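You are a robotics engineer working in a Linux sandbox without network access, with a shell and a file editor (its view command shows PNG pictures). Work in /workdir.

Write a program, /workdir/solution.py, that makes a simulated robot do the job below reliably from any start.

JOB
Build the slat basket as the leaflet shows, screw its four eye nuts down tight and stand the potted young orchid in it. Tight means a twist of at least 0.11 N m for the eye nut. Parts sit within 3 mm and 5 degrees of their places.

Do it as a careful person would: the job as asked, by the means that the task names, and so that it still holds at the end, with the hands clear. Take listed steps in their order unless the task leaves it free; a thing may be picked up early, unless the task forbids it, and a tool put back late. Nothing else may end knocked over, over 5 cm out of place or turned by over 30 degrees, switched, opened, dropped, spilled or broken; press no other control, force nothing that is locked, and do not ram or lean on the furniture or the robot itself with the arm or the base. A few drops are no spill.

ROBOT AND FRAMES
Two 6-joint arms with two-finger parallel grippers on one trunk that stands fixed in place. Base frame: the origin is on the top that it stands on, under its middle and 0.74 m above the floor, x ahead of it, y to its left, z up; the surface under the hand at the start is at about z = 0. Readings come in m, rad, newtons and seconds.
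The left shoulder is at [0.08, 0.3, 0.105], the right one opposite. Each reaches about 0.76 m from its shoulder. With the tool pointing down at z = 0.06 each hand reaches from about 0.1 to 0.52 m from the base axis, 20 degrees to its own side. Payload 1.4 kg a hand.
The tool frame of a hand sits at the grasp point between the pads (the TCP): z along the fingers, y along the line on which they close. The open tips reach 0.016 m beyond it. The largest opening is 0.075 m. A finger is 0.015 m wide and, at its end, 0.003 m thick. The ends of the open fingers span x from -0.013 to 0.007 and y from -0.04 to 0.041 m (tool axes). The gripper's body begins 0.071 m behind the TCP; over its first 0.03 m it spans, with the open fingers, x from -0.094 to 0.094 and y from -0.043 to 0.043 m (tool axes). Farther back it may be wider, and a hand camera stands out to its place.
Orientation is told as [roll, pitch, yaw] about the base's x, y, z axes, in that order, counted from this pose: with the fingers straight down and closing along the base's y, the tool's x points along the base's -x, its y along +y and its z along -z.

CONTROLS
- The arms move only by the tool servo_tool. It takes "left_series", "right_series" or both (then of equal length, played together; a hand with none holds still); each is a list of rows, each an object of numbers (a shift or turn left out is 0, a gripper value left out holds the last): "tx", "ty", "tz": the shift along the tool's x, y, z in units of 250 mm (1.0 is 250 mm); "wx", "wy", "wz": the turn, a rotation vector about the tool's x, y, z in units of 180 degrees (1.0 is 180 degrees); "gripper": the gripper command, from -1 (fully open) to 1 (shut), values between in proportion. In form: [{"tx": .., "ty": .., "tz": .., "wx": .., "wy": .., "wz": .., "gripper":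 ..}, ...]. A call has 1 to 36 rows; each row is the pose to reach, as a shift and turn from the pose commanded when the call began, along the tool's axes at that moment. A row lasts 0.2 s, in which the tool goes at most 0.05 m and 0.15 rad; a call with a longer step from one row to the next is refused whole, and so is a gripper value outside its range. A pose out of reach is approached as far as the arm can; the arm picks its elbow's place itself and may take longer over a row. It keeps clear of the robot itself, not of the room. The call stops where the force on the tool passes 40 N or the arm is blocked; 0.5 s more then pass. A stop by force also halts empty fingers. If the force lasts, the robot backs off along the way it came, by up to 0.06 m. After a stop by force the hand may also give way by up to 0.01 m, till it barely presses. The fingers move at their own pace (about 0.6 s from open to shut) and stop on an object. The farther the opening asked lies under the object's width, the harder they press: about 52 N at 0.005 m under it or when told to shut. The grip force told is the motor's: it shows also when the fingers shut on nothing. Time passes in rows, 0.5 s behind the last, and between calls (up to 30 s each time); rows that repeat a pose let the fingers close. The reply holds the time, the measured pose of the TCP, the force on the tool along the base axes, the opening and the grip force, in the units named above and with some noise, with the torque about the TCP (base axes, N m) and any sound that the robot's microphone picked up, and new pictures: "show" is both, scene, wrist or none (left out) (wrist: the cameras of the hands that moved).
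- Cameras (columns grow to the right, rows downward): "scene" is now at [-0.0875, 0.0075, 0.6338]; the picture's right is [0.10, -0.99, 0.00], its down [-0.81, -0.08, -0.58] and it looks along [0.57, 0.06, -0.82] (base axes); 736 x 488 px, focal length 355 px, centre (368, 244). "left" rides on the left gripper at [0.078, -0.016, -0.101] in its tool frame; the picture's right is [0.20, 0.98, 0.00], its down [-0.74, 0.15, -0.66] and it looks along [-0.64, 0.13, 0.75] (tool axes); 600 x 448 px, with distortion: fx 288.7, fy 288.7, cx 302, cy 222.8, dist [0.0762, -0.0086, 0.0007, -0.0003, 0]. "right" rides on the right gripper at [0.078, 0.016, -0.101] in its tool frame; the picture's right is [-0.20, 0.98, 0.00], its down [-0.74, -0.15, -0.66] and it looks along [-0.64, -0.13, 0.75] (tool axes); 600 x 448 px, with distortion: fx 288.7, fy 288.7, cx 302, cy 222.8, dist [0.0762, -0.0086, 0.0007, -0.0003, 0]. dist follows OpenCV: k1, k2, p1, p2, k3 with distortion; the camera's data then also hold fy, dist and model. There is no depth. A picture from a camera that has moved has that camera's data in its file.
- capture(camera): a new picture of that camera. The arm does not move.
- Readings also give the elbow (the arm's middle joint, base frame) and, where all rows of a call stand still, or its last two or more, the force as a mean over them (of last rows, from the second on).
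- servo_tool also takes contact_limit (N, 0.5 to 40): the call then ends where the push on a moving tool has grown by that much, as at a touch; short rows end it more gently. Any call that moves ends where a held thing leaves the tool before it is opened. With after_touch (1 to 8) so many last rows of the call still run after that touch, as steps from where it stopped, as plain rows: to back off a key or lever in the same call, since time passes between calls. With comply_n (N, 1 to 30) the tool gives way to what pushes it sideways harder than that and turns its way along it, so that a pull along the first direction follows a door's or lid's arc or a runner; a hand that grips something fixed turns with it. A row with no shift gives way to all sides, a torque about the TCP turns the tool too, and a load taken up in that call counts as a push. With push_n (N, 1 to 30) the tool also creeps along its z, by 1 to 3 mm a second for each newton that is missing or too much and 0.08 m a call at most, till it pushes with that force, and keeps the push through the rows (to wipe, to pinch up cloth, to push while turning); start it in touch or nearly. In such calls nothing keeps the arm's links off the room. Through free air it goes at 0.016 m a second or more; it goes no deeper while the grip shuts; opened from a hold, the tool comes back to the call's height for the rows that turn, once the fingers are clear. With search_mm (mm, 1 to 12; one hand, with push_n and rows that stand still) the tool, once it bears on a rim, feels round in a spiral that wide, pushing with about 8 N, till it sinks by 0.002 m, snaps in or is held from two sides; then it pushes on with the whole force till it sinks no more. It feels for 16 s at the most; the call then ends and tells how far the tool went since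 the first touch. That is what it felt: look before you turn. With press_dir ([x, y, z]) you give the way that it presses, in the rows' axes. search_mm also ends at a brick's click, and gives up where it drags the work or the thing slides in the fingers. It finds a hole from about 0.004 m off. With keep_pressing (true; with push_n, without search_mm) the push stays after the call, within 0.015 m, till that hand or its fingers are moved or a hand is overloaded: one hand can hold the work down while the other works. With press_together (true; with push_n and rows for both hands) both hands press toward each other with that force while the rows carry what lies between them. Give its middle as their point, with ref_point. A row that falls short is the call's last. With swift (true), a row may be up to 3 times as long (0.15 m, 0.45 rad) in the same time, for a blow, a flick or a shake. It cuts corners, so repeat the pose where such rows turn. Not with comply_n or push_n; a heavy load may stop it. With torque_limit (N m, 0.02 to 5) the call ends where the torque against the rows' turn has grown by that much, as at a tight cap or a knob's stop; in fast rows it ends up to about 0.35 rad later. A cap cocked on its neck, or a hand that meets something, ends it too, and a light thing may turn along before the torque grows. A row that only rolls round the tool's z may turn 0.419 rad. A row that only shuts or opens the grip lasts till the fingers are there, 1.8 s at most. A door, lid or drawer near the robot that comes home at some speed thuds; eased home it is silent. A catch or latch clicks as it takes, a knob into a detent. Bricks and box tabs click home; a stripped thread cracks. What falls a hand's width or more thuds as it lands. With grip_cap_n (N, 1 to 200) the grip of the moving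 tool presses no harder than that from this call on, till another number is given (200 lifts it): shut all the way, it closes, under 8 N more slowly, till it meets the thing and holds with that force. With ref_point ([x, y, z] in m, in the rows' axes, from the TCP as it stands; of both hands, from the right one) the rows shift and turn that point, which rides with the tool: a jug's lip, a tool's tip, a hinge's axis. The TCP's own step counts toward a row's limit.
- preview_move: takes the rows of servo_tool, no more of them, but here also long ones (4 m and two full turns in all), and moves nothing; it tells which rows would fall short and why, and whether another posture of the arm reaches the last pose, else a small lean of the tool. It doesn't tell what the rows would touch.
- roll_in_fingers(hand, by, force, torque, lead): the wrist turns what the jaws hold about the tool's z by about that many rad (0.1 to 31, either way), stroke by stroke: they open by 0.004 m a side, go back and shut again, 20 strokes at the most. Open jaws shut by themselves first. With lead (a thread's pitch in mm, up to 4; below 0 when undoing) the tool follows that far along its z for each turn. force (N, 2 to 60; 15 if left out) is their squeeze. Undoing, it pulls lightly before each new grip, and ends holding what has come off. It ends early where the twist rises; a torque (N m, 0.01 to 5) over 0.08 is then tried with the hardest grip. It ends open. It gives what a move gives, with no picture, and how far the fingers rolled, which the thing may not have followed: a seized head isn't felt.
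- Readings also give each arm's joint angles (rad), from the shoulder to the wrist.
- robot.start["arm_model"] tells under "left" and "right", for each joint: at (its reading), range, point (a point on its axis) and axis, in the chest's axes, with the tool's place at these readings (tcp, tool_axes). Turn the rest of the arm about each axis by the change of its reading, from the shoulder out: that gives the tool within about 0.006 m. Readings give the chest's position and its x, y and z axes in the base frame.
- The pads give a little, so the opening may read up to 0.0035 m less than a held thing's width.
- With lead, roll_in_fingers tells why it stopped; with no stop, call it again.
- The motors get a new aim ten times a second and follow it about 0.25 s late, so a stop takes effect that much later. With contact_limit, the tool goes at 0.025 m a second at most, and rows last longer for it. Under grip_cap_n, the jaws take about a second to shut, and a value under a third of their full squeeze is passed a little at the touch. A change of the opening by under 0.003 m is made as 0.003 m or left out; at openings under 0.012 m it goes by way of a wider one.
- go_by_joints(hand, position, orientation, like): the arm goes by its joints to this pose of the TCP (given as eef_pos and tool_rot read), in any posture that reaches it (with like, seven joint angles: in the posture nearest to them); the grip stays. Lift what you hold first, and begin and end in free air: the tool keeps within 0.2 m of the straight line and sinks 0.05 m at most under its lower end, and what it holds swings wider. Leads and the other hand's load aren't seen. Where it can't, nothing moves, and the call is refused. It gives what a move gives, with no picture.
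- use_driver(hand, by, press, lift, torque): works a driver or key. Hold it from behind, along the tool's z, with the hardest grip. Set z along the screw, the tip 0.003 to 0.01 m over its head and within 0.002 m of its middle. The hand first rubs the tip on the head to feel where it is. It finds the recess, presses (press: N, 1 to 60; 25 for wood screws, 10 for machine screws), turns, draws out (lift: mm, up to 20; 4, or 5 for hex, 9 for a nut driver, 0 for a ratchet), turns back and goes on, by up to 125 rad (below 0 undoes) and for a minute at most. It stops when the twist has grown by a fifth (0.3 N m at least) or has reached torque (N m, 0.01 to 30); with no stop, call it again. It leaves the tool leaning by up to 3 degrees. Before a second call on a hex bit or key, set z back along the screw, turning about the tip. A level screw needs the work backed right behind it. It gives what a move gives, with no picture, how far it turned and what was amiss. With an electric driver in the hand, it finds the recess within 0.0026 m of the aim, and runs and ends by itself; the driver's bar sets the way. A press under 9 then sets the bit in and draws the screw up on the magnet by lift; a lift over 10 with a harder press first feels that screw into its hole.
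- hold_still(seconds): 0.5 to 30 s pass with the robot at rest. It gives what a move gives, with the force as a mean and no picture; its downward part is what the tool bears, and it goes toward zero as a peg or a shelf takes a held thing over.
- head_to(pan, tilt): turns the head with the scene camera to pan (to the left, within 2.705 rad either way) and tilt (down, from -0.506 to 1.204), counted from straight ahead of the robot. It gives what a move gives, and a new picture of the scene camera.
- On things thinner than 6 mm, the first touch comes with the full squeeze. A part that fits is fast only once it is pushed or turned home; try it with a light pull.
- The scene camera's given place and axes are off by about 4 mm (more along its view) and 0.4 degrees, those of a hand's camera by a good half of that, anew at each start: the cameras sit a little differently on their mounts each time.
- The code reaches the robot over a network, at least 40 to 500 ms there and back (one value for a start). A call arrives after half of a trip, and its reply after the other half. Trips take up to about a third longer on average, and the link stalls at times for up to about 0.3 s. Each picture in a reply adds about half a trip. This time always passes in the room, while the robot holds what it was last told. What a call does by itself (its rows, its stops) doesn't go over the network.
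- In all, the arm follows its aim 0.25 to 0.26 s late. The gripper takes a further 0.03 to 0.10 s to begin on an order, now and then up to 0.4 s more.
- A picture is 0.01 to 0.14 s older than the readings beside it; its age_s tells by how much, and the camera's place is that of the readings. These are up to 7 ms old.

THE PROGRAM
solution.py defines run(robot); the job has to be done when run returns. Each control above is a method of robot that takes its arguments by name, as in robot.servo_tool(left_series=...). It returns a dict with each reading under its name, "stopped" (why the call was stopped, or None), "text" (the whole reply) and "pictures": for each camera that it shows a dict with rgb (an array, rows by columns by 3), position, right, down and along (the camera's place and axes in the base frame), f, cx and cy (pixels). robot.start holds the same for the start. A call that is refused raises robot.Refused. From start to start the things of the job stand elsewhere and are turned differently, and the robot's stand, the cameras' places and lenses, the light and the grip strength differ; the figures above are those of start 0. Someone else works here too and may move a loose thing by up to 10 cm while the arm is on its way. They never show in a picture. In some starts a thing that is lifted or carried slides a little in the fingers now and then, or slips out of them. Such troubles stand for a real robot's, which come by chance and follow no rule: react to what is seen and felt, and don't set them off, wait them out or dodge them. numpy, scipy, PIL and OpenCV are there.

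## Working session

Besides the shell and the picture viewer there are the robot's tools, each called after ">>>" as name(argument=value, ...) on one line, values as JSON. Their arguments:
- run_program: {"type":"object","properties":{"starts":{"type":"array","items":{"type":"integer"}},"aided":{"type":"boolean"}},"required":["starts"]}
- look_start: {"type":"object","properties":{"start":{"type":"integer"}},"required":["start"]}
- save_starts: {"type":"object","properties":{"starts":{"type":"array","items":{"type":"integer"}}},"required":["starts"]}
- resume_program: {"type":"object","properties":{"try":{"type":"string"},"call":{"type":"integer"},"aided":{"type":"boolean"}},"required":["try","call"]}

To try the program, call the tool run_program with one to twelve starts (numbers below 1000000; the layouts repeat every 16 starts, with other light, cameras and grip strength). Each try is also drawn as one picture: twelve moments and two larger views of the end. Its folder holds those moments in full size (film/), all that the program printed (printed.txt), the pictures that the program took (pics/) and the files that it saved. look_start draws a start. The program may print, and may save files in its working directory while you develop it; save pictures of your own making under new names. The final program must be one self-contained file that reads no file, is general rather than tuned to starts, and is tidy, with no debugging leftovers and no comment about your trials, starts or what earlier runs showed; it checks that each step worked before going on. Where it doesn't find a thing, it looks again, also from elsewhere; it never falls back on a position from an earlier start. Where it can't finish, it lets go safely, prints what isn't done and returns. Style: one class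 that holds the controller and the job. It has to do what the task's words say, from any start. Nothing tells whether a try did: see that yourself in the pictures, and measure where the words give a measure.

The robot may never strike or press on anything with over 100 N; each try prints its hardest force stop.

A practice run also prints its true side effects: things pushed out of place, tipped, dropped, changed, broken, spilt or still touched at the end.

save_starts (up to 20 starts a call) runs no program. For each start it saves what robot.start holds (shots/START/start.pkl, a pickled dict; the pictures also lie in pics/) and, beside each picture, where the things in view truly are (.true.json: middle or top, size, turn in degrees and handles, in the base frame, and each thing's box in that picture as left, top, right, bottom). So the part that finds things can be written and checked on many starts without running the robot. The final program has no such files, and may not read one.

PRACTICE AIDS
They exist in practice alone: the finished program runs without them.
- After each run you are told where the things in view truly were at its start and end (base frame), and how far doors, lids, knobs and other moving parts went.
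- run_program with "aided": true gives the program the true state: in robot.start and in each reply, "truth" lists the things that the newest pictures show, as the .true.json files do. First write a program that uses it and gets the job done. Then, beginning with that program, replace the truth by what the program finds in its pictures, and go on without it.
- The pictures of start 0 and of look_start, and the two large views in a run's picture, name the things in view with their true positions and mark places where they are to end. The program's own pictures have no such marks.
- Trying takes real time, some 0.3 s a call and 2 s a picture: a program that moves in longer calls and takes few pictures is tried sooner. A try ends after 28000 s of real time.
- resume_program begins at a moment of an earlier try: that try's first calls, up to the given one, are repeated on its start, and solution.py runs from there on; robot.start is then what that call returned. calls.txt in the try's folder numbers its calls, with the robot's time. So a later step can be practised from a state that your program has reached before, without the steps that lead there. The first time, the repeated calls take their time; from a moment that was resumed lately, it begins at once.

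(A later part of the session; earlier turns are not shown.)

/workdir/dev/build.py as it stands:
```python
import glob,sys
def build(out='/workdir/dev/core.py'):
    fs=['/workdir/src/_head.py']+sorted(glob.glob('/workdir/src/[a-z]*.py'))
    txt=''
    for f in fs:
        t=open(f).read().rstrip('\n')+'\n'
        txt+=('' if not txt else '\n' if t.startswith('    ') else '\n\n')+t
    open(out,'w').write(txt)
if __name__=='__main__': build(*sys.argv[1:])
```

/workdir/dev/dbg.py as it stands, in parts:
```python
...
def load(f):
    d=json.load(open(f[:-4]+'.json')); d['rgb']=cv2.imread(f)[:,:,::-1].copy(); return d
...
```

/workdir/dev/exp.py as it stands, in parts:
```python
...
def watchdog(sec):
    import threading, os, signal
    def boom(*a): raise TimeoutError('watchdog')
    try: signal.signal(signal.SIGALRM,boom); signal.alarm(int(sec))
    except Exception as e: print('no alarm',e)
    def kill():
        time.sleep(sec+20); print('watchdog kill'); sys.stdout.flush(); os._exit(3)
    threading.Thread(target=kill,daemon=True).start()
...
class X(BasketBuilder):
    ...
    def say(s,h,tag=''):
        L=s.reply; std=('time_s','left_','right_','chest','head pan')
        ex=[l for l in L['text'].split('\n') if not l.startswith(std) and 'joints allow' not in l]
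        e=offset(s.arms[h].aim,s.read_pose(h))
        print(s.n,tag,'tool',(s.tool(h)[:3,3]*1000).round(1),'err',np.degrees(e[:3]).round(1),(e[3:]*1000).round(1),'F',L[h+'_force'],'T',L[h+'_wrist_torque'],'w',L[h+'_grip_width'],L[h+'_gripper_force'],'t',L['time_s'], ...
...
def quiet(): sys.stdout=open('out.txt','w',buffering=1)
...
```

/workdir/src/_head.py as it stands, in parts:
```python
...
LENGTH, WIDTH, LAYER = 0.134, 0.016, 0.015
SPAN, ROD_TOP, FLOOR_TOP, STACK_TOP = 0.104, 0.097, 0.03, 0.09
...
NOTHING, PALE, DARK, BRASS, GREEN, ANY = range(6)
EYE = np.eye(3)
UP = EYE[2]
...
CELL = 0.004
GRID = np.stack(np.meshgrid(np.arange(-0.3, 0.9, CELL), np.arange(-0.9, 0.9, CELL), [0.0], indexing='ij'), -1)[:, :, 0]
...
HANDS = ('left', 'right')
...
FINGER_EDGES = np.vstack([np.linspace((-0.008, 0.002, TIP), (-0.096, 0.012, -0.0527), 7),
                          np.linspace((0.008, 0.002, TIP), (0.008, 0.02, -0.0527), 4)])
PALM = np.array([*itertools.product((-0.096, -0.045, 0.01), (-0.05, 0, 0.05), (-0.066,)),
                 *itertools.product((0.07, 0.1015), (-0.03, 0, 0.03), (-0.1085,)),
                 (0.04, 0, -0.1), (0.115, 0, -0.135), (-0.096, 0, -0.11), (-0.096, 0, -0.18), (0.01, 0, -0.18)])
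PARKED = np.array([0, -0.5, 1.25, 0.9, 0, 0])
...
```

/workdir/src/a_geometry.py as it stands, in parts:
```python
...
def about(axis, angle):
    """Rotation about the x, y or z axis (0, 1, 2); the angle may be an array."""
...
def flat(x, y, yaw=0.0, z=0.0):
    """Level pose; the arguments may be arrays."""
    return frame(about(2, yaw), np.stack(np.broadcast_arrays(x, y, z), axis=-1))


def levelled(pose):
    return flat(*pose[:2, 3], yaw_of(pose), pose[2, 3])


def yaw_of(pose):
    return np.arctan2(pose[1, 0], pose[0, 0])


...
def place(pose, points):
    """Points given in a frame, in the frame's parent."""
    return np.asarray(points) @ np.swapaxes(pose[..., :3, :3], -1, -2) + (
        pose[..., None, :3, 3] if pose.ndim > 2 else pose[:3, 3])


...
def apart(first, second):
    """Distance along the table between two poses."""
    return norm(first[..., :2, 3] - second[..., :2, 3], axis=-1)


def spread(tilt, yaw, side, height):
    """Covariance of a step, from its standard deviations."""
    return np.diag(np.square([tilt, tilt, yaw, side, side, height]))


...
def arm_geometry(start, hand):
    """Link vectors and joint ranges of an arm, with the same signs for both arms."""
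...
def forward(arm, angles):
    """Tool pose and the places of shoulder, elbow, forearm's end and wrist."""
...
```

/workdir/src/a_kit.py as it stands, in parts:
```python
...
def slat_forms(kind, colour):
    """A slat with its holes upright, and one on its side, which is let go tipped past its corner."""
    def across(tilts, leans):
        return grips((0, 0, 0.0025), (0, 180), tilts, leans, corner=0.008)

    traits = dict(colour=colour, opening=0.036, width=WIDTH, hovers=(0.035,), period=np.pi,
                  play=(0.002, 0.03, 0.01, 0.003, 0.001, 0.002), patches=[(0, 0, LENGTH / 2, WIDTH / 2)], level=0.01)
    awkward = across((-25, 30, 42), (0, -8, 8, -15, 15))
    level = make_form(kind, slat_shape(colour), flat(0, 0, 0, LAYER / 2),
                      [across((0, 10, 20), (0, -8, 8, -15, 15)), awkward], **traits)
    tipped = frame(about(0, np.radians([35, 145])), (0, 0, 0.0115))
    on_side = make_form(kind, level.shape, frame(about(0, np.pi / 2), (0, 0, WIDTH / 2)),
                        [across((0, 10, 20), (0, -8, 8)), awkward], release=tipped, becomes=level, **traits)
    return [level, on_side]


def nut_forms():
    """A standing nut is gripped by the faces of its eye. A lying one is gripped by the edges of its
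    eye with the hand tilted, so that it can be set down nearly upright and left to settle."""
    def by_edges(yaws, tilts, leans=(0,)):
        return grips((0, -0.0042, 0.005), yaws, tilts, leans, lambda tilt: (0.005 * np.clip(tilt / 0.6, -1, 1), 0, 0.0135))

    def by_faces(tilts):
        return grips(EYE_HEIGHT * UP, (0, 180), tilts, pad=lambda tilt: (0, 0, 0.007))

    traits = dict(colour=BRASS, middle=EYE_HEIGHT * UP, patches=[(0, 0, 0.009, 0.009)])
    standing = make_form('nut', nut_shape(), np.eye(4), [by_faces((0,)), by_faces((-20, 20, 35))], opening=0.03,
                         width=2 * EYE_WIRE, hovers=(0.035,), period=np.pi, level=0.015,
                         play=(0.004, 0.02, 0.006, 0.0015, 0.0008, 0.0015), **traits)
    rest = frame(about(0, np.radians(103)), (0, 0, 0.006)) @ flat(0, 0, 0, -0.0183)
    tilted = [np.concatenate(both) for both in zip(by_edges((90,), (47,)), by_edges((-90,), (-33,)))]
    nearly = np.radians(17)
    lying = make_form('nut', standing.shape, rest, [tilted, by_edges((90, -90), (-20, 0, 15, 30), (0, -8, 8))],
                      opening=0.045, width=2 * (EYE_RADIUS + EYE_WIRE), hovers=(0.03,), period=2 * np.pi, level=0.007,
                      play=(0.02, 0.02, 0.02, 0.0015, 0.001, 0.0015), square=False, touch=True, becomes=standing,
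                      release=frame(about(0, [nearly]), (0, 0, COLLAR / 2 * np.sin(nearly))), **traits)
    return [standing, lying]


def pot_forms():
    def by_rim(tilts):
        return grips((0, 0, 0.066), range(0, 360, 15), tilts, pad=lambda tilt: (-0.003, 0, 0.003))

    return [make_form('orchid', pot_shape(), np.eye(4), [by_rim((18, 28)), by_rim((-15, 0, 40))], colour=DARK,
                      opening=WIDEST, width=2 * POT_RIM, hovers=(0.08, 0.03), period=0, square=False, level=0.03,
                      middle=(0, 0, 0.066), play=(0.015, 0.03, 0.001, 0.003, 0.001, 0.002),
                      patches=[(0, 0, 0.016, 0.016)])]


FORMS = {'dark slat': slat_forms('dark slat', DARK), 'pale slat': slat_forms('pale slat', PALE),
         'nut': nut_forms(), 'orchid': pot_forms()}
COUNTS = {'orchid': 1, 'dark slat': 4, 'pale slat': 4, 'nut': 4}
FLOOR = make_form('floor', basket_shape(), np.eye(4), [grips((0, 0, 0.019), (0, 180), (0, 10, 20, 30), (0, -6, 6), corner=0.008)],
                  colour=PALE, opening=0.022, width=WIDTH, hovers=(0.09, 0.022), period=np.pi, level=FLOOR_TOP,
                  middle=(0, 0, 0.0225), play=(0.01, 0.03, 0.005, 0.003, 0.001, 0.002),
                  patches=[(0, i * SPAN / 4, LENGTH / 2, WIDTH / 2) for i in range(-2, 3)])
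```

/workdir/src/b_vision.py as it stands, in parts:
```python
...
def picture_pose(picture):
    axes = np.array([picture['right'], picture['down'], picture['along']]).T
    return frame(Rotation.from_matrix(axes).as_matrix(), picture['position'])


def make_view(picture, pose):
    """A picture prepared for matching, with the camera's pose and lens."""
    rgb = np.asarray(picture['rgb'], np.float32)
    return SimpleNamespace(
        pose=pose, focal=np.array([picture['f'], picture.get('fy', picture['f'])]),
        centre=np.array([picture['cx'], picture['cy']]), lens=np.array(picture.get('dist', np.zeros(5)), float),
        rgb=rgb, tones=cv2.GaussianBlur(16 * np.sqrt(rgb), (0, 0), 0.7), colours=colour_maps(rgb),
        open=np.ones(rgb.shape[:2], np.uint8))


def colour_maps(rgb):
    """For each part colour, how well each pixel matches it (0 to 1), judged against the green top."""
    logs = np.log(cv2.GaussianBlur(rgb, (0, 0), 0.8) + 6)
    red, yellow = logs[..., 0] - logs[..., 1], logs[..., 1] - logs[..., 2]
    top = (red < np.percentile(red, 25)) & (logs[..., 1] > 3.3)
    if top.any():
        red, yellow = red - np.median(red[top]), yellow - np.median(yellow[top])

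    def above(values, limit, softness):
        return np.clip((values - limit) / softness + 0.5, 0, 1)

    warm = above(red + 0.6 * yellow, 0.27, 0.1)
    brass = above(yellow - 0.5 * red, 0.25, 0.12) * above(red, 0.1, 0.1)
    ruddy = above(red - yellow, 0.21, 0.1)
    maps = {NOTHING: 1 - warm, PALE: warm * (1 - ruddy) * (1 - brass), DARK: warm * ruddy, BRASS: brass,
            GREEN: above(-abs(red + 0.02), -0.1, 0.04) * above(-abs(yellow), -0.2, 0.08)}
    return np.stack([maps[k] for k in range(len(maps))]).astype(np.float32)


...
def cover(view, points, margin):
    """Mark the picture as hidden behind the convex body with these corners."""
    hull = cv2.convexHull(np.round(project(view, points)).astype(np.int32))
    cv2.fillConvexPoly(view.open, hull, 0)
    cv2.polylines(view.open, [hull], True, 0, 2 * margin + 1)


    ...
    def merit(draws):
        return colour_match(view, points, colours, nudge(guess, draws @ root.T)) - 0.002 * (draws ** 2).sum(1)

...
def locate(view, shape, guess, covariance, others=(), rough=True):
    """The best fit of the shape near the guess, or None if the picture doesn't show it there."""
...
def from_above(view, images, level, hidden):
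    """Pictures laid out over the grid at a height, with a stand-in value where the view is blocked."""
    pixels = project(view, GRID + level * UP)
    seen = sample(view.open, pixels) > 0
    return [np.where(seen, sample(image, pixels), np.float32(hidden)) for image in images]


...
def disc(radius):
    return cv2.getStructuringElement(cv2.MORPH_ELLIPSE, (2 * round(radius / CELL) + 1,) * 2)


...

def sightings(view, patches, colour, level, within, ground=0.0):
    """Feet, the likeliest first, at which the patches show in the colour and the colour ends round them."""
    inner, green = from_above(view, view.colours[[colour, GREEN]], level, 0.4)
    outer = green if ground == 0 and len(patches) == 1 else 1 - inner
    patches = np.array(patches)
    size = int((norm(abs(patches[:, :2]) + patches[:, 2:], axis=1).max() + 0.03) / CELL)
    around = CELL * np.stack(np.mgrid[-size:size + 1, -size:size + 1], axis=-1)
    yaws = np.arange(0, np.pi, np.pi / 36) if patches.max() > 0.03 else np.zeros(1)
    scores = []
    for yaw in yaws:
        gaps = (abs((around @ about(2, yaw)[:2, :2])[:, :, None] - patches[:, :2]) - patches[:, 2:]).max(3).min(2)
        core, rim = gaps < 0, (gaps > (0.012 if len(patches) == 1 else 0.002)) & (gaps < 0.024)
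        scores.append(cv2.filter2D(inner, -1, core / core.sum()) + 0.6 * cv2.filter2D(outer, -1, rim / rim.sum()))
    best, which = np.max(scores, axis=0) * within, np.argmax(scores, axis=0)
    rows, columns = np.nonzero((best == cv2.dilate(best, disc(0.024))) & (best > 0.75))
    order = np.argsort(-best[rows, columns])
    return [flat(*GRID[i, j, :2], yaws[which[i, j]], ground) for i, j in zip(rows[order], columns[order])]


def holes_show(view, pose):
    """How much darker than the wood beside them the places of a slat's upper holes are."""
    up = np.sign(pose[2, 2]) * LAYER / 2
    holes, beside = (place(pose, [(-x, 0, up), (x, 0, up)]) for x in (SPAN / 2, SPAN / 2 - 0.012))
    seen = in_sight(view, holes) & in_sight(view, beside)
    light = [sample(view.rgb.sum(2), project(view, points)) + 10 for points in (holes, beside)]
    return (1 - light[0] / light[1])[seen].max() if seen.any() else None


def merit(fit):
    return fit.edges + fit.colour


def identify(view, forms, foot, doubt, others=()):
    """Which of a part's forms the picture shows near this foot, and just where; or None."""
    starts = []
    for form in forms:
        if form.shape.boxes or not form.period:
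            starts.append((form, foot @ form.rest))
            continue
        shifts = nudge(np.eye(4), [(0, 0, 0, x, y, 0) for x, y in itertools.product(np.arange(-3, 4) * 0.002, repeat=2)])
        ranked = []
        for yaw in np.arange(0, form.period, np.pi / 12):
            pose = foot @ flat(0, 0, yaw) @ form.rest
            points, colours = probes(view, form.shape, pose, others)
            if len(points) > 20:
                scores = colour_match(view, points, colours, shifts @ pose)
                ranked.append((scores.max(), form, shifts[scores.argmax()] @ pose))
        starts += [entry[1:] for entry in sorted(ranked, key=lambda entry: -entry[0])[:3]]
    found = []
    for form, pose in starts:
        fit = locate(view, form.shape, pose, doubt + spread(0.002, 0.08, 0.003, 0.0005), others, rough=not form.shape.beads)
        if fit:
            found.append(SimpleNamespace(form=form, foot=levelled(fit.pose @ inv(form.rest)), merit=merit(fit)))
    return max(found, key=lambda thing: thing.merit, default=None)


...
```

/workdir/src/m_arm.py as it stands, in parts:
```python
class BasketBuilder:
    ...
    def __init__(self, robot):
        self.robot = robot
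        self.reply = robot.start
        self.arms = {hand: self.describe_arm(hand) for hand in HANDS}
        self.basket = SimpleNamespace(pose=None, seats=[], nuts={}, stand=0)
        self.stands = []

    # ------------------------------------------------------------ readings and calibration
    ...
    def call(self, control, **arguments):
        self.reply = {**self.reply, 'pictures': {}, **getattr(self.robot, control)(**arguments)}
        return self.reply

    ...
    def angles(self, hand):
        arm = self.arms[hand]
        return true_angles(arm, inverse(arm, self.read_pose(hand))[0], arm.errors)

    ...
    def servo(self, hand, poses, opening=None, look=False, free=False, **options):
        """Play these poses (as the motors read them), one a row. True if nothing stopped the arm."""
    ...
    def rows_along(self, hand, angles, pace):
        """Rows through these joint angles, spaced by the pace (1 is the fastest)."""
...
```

View /workdir/start0/pics/000_scene.png

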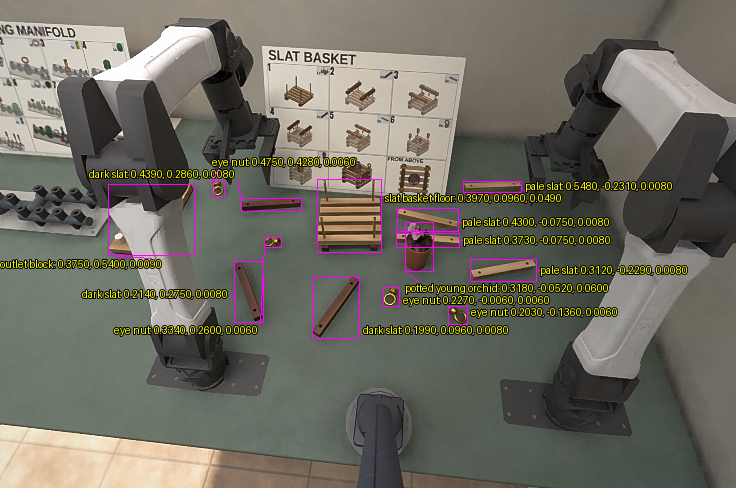

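```bash
cd /workdir; cat solution.py; cat tmp/det.py; ls runs/025_start0 runs/025_start0/pics; python3 -c "
import json
print(json.dumps(json.load(open('shots/9/pics/000_scene.true.json')),indent=None)[:3500])
import pickle
s=pickle.load(open('shots/0/start.pkl','rb')); print(s.keys()); print(s['arm_model']['left'])"; nproc
```

```text
import sys; sys.path.insert(0,'/workdir/dev')
from exp import *
def run(robot):
    watchdog(400); quiet(); t0=time.time()
    s=X(robot); print('begin',time.strftime('%H:%M:%S'))
    for h in HANDS:
        arm=s.arms[h]
        up=inverse(arm,raised(s.tool(h),0.0))[0]
        mid=np.array([0,0.1,1.25,1.4,0,0]); park=np.array([0,-0.7,1.8,1.3,0,0])
        s.servo(h,s.rows_along(h,np.array([up,mid,park]),1),free=True); s.say(h,'park')
    for pan,tilt in((0,1.0),(0.6,1.0),(-0.6,1.0)):
        r=s.call('head_to',pan=pan,tilt=tilt); print(r['time_s'],time.time()-t0)
    print('end',time.strftime('%H:%M:%S'))
import sys; sys.path.insert(0,'dev')
from exp import *
import glob
ims=[]
for n in map(int,sys.argv[1:]):
    d=glob.glob('runs/02[56]_start%d'%n)[0]; p=load(d+'/pics/003_scene.png'); v=make_view(p,picture_pose(p))
    ims.append(cv2.resize(np.dstack([v.colours[BRASS]*255,v.colours[GREEN]*160+v.colours[PALE]*255,(v.colours[DARK]+v.colours[PALE])*255]).clip(0,255).astype(np.uint8),None,fx=.65,fy=.65,interpolation=cv2.INTER_AREA))
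grid(ims,4)
runs/025_start0:
calls.txt
film
film.png
log.pkl
pics
printed.txt
solution.py

runs/025_start0/pics:
000_left.json
000_left.png
000_right.json
000_right.png
000_scene.json
000_scene.png
003_scene.json
003_scene.png
004_scene.json
004_scene.png
005_scene.json
005_scene.png
{"time_s": 0.0, "things": [{"name": "slat basket floor", "centre": [0.318, 0.162, 0.049], "size": [0.134, 0.134, 0.097], "yaw": -86.0, "tilt": 0, "foot_top_z": [0.0, 0.097], "box": [305, 160, 382, 247]}, {"name": "dark slat", "centre": [0.222, 0.396, 0.008], "size": [0.134, 0.016, 0.015], "yaw": -9.0, "tilt": 0, "foot_top_z": [0.0, 0.015], "box": [226, 202, 242, 226]}, {"name": "dark slat", "centre": [0.222, 0.302, 0.008], "size": [0.134, 0.016, 0.015], "yaw": 159.0, "tilt": 0, "foot_top_z": [0.0, 0.015], "box": [239, 212, 289, 267]}, {"name": "pale slat", "centre": [0.315, -0.005, 0.008], "size": [0.134, 0.016, 0.015], "yaw": -56.0, "tilt": 0, "foot_top_z": [0.0, 0.015], "box": [393, 214, 458, 245]}, {"name": "pale slat", "centre": [0.163, 0.153, 0.008], "size": [0.134, 0.016, 0.015], "yaw": 17.0, "tilt": 0, "foot_top_z": [0.0, 0.015], "box": [323, 248, 334, 318]}, {"name": "dark slat", "centre": [0.463, 0.366, 0.008], "size": [0.134, 0.016, 0.015], "yaw": 82.0, "tilt": 0, "foot_top_z": [0.0, 0.015], "box": [248, 134, 304, 158]}, {"name": "dark slat", "centre": [0.236, 0.49, 0.008], "size": [0.134, 0.016, 0.015], "yaw": 13.0, "tilt": 0, "foot_top_z": [0.0, 0.015], "box": [166, 216, 180, 246]}, {"name": "pale slat", "centre": [0.372, 0.312, 0.008], "size": [0.134, 0.016, 0.015], "yaw": -123.0, "tilt": 0, "foot_top_z": [0.0, 0.015], "box": [263, 160, 307, 202]}, {"name": "pale slat", "centre": [0.14, -0.033, 0.008], "size": [0.134, 0.016, 0.015], "yaw": 156.0, "tilt": 0, "foot_top_z": [0.0, 0.015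], "box": [401, 283, 450, 349]}, {"name": "potted young orchid", "centre": [0.366, -0.266, 0.06], "size": [0.054, 0.054, 0.12], "yaw": -27.0, "tilt": 0, "foot_top_z": [0.0, 0.12], "box": [546, 196, 600, 245]}, {"name": "eye nut", "centre": [0.455, 0.134, 0.006], "size": [0.028, 0.017, 0.037], "yaw": 154.0, "tilt": 103, "foot_top_z": [-0.006, 0.018], "box": [365, 161, 381, 173]}, {"name": "eye nut", "centre": [0.177, 0.229, 0.006], "size": [0.028, 0.017, 0.037], "yaw": -105.0, "tilt": 103, "foot_top_z": [-0.006, 0.018], "box": [284, 256, 300, 275]}, {"name": "eye nut", "centre": [0.431, -0.125, 0.006], "size": [0.028, 0.017, 0.037], "yaw": -80.0, "tilt": 103, "foot_top_z": [-0.006, 0.018], "box": [483, 186, 495, 203]}, {"name": "eye nut", "centre": [0.172, 0.04, 0.006], "size": [0.028, 0.017, 0.037], "yaw": -5.0, "tilt": 103, "foot_top_z": [-0.006, 0.018], "box": [378, 282, 399, 298]}, {"name": "slat basket leaflet", "centre": [0.597, 0.113, 0.133], "size": [0.42, 0.193, 0.265], "yaw": -91.0, "tilt": 0, "foot_top_z": [0.0, 0.265], "box": [299, 0, 523, 171]}, {"name": "blue mister", "centre": [0.403, 0.562, 0.042], "size": [0.016, 0.016, 0.071], "yaw": -90.0, "tilt": 0, "foot_top_z": [0.006, 0.077]}]}
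dict_keys(['stopped', 'text', 'time_s', 'left_eef_pos', 'left_tool_rot', 'left_force', 'left_wrist_torque', 'left_grip_width', 'left_gripper_force', 'left_joint angles', 'left_elbow', 'right_eef_pos', 'right_tool_rot', 'right_force', 'right_wrist_torque', 'right_grip_width', 'right_gripper_force', 'right_joint angles', 'right_elbow', 'chest position', 'chest axes', 'head pan, tilt', 'pictures', 'arm_model'])
{'at': [0.00401, 0.43598, 0.0, 1.26693, 1.4392, 1.56783, 0.00541], 'range': [[-2.58309, 3.01942], [-1.53589, 2.05949], [0.0, 0.0], [0.03491, 3.05433], [-1.53589, 1.53589], [0.03491, 3.10669], [-2.05949, 2.05949]], 'point': [[0.06, 0.3, -0.0409], [0.08, 0.2999, 0.0], [0.08, 0.2999, 0.0], [0.1915, 0.2994, 0.2393], [0.4422, 0.2984, 0.2666], [0.4817, 0.2983, 0.1925], [0.4422, 0.2983, 0.1573]], 'axis': [[0.0, 0.0, -1.0], [0.0041, 1.0, 0.0], [0.0, 0.0, 0.0], [0.0041, 1.0, 0.0], [0.0041, 1.0, 0.0], [1.0, -0.0041, -0.0004], [0.0005, 0.0029, 1.0]], 'slides': [False, False, False, False, False, False, False], 'tcp': [0.3981, 0.2979, 0.0263], 'tool_axes': [[-1.0, -0.0013, 0.0005], [-0.0013, 1.0, -0.0029], [-0.0005, -0.0029, -1.0]]}
2
```

```bash
cd /workdir; python3 dev/build.py; cat > tmp/a.py <<'EOF'
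import sys; sys.path.insert(0,'dev')
from dbg import *
s=pickle.load(open('shots/0/start.pkl','rb'))
arm=arm_geometry(s,'left'); print(arm.links,arm.tool,arm.limits)
for q in (PARKED,[0,-.7,1.8,1.3,0,0]):
    T,P=forward(arm,q); print(T.round(3)); print(P.round(3)); print(place(T,PALM).min(0),place(T,PALM).max(0))
import json
for n in range(16):
    T=json.load(open('shots/%d/pics/000_scene.true.json'%n))['things']
    print(n,[(t['centre'][:2],t['yaw']) for t in T if 'floor' in t['name']],[(t['centre'][:2]) for t in T if 'orchid' in t['name']])
EOF
python3 tmp/a.py
```

```text
[[ 0.02   -0.      0.1049]
 [ 0.     -0.      0.264 ]
 [-0.0601  0.      0.2449]
 [-0.0001  0.      0.0741]] [0.044  0.     0.1662] [[-3.0194  2.5831]
 [-1.5359  2.0595]
 [ 0.0349  3.0543]
 [-1.5359  1.5359]
 [-1.5359  1.5359]
 [-2.0595  2.0595]]
[[-0.079  0.     0.997  0.313]
 [ 0.     1.     0.     0.3  ]
 [-0.997  0.    -0.079  0.494]
 [ 0.     0.     0.     1.   ]]
[[ 0.08   0.3    0.105]
 [-0.046  0.3    0.337]
 [ 0.077  0.3    0.557]
 [ 0.15   0.3    0.551]]
[0.1324 0.2499 0.3899] [0.2544 0.3499 0.6038]
[[-0.737  0.     0.675  0.231]
 [ 0.     1.     0.     0.3  ]
 [-0.675  0.    -0.737  0.265]
 [ 0.     0.     0.     1.   ]]
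[[ 0.08   0.3    0.105]
 [-0.09   0.3    0.307]
 [ 0.101  0.3    0.471]
 [ 0.151  0.3    0.417]]
[0.055  0.2499 0.276 ] [0.2572 0.3499 0.4621]
0 [([0.397, 0.096], -84.0)] [[0.318, -0.052]]
1 [([0.189, -0.007], 163.0)] [[0.331, -0.034]]
2 [([0.374, -0.171], 87.0)] [[0.33, -0.56]]
3 [([0.431, 0.081], -138.0)] [[0.222, -0.324]]
4 [([0.385, 0.14], -80.0)] [[0.328, -0.227]]
5 [([0.166, 0.022], -6.0)] [[0.551, -0.201]]
6 [([0.365, -0.15], -90.0)] [[0.288, -0.358]]
7 [([0.384, 0.014], 91.0)] [[0.16, -0.088]]
8 [([0.361, 0.132], -91.0)] [[0.38, -0.124]]
9 [([0.318, 0.162], -86.0)] [[0.366, -0.266]]
10 [([0.275, -0.061], 8.0)] [[0.379, -0.505]]
11 [([0.351, 0.044], -92.0)] [[0.463, -0.113]]
12 [([0.356, 0.05], -91.0)] [[0.269, -0.327]]
13 [([0.424, 0.04], -148.0)] [[0.155, -0.215]]
14 [([0.325, -0.079], -84.0)] [[0.171, -0.203]]
15 [([0.37, 0.007], -91.0)] [[0.262, -0.241]]
```

View /workdir/runs/025_start0/pics/003_scene.png

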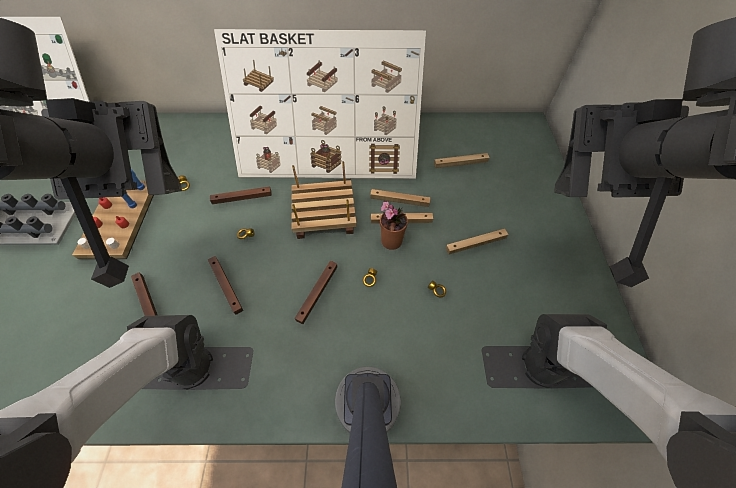

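```bash
cd /workdir; python3 - <<'EOF'
import re
p='src/b_vision.py'; t=open(p).read()
t=t.replace("""            GREEN: above(-abs(red + 0.02), -0.1, 0.04) * above(-abs(yellow), -0.2, 0.08)}""","""            GREEN: above(-abs(red + 0.02), -0.1, 0.04) * above(-abs(yellow), -0.2, 0.08), ANY: warm}""")
a=t.index('def sightings'); b=t.index('def holes_show')
t=t[:a]+'''def sightings(view, half, colour, level, within):
    """Feet, the likeliest first, at which a patch of this half size shows in the colour with the
    green top round it."""
    inner, outer = from_above(view, view.colours[[colour, GREEN]], level, 0.4)
    size = int((norm(half) + 0.03) / CELL)
    around = CELL * np.stack(np.mgrid[-size:size + 1, -size:size + 1], axis=-1)
    yaws = np.arange(0, np.pi, np.pi / 36) if max(half) > 0.03 else np.zeros(1)
    scores = []
    for yaw in yaws:
        gaps = (abs(around @ about(2, yaw)[:2, :2]) - half).max(2)
        core, rim = gaps < 0, (gaps > 0.012) & (gaps < 0.024)
        scores.append(cv2.filter2D(inner, -1, core / core.sum()) + 0.6 * cv2.filter2D(outer, -1, rim / rim.sum()))
    best, which = np.max(scores, axis=0) * within, np.argmax(scores, axis=0)
    rows, columns = np.nonzero((best == cv2.dilate(best, disc(0.024))) & (best > 0.75))
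    order = np.argsort(-best[rows, columns])
    return [flat(*GRID[i, j, :2], yaws[which[i, j]]) for i, j in zip(rows[order], columns[order])]


'''+t[b:]
t=t.replace("""            found.append(SimpleNamespace(form=form, foot=levelled(fit.pose @ inv(form.rest)), merit=merit(fit)))""",
"""            pose = levelled(fit.pose @ inv(form.rest)) @ form.rest
            found.append(SimpleNamespace(form=form, shape=form.shape, pose=pose, merit=merit(fit)))""")
open(p,'w').write(t)
p='src/a_kit.py'; t=open(p).read()
t=t.replace("patches=[(0, 0, LENGTH / 2, WIDTH / 2)]","patch=(LENGTH / 2, WIDTH / 2)").replace("patches=[(0, 0, 0.009, 0.009)]","patch=(0.009, 0.009)").replace("patches=[(0, 0, 0.016, 0.016)]","patch=(0.016, 0.016)")
t=t.replace(""",
                  patches=[(0, i * SPAN / 4, LENGTH / 2, WIDTH / 2) for i in range(-2, 3)])""",", patch=(LENGTH / 2, LENGTH / 2))")
open(p,'w').write(t)
p='src/m_arm.py'; t=open(p).read()
t=t.replace("""        self.basket = SimpleNamespace(pose=None, seats=[], nuts={}, stand=0)
        self.stands = []
""","""        self.basket = SimpleNamespace(form=FLOOR, shape=FLOOR.shape, pose=None, seats=[], nuts={}, stand=0)
        self.stands, self.parts, self.unused = [], [], dict(COUNTS)
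        self.scene_error, self.fixtures, self.site = np.eye(4), None, None
""")
open(p,'w').write(t)
EOF
cat > src/n_world.py <<'EOF'
    # ------------------------------------------------------------ finding things

    def others(self, thing=None):
        """Shape and pose of all the job's things on the table but this one."""
        return [(other.shape, other.pose) for other in (self.basket, *self.parts) if other is not thing]

    def missing(self, kind):
        return self.unused[kind] - sum(part.form.kind == kind for part in self.parts)

    def hide_robot(self, view):
        """Mark what the head's column and the arms hide from a camera."""
        cover(view, np.vstack([[0, 0, z] + 0.05 * BALL for z in (0, 0.4)]), 2)
        for hand, arm in self.arms.items():
            tool, joints = forward(arm, self.angles(hand))
            cover(view, np.vstack([arm.base + z * UP + 0.06 * BALL for z in (0, 0.11)]), 2)
            if hand != view.hand:
                for ends in zip(joints, joints[1:]):
                    cover(view, np.vstack([end + 0.055 * BALL for end in ends]), 2)
                cover(view, place(tool, np.vstack([PALM, FINGER_EDGES])), 2)

    def within_reach(self):
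        nearest = np.min([norm(GRID - arm.base, axis=2) for arm in self.arms.values()], axis=0)
        return (nearest < 0.66) & (GRID[..., 0] > -0.12)

    def find_basket(self, view, doubt):
        """The basket's pose as this view shows it, or None."""
        basket = self.basket
        level = FLOOR_TOP + LAYER * len(basket.seats) / 4
        starts = [foot @ flat(0, 0, quarter * np.pi / 2)
                  for foot in sightings(view, FLOOR.patch, ANY, level, self.within_reach())[:3]
                  for quarter in range(4 if basket.seats else 2)]
        for guesses in ([] if basket.pose is None else [basket.pose], starts):
            fits = [locate(view, basket.shape, guess, doubt + spread(0.002, 0.08, 0.008, 0.0005)) for guess in guesses]
            fits = [fit for fit in fits if fit and merit(fit) > 1.35]
            if fits:
                pose = max(fits, key=merit).pose
                return flat(*pose[:2, 3], yaw_of(pose))
        return None

    def find_parts(self, view, doubt):
        """Add the loose parts that this view shows to those already known."""
        def hide(shape, pose):
            for piece in shape.pieces:
                cover(view, place(pose, piece), 1)

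        for shape, pose in self.others():
            hide(shape, pose)
        for kind, forms in FORMS.items():
            form, found = forms[0], []
            if self.missing(kind) > 0:
                feet = sightings(view, form.patch, form.colour, form.level, self.within_reach())
                found = [identify(view, forms, foot, doubt) for foot in feet[:self.missing(kind) + 4]]
            for part in sorted(filter(None, found), key=lambda part: -part.merit):
                alone = all(apart(part.pose, pose) > 0.018 for _, pose in self.others())
                if alone and self.missing(kind) > 0 and part.merit > 1.3:
                    self.parts.append(part)
                    hide(part.shape, part.pose)

    def scene_view(self, pan, tilt):
        picture = self.call('head_to', pan=pan, tilt=tilt)['pictures']['scene']
        view = make_view(picture, self.scene_error @ picture_pose(picture))
        self.hide_robot(view)
        return view
EOF
python3 - <<'EOF'
p='/workdir/src/_head.py'; t=open(p).read()
t=t.replace("SKIN =","BALL = np.array(list(itertools.product((-0.7, 0.7), repeat=3)) + [*EYE, *-EYE])\nSKIN =")
open(p,'w').write(t)
p='/workdir/src/b_vision.py'; t=open(p).read()
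t=t.replace("        open=np.ones(rgb.shape[:2], np.uint8))","        open=np.ones(rgb.shape[:2], np.uint8), hand=None)")
open(p,'w').write(t)
EOF
python3 dev/build.py
cat > solution.py <<'EOF'
import sys; sys.path.insert(0,'/workdir/dev')
from exp import *
def run(robot):
    watchdog(400); quiet(); t0=time.time()
    s=X(robot)
    for h in HANDS:
        arm=s.arms[h]
        s.servo(h,s.rows_along(h,np.array([s.angles(h),PARKED]),1),free=True); s.say(h,'park')
    r=s.call('head_to',pan=0,tilt=1.0)
EOF
```

```text
(no output)
```

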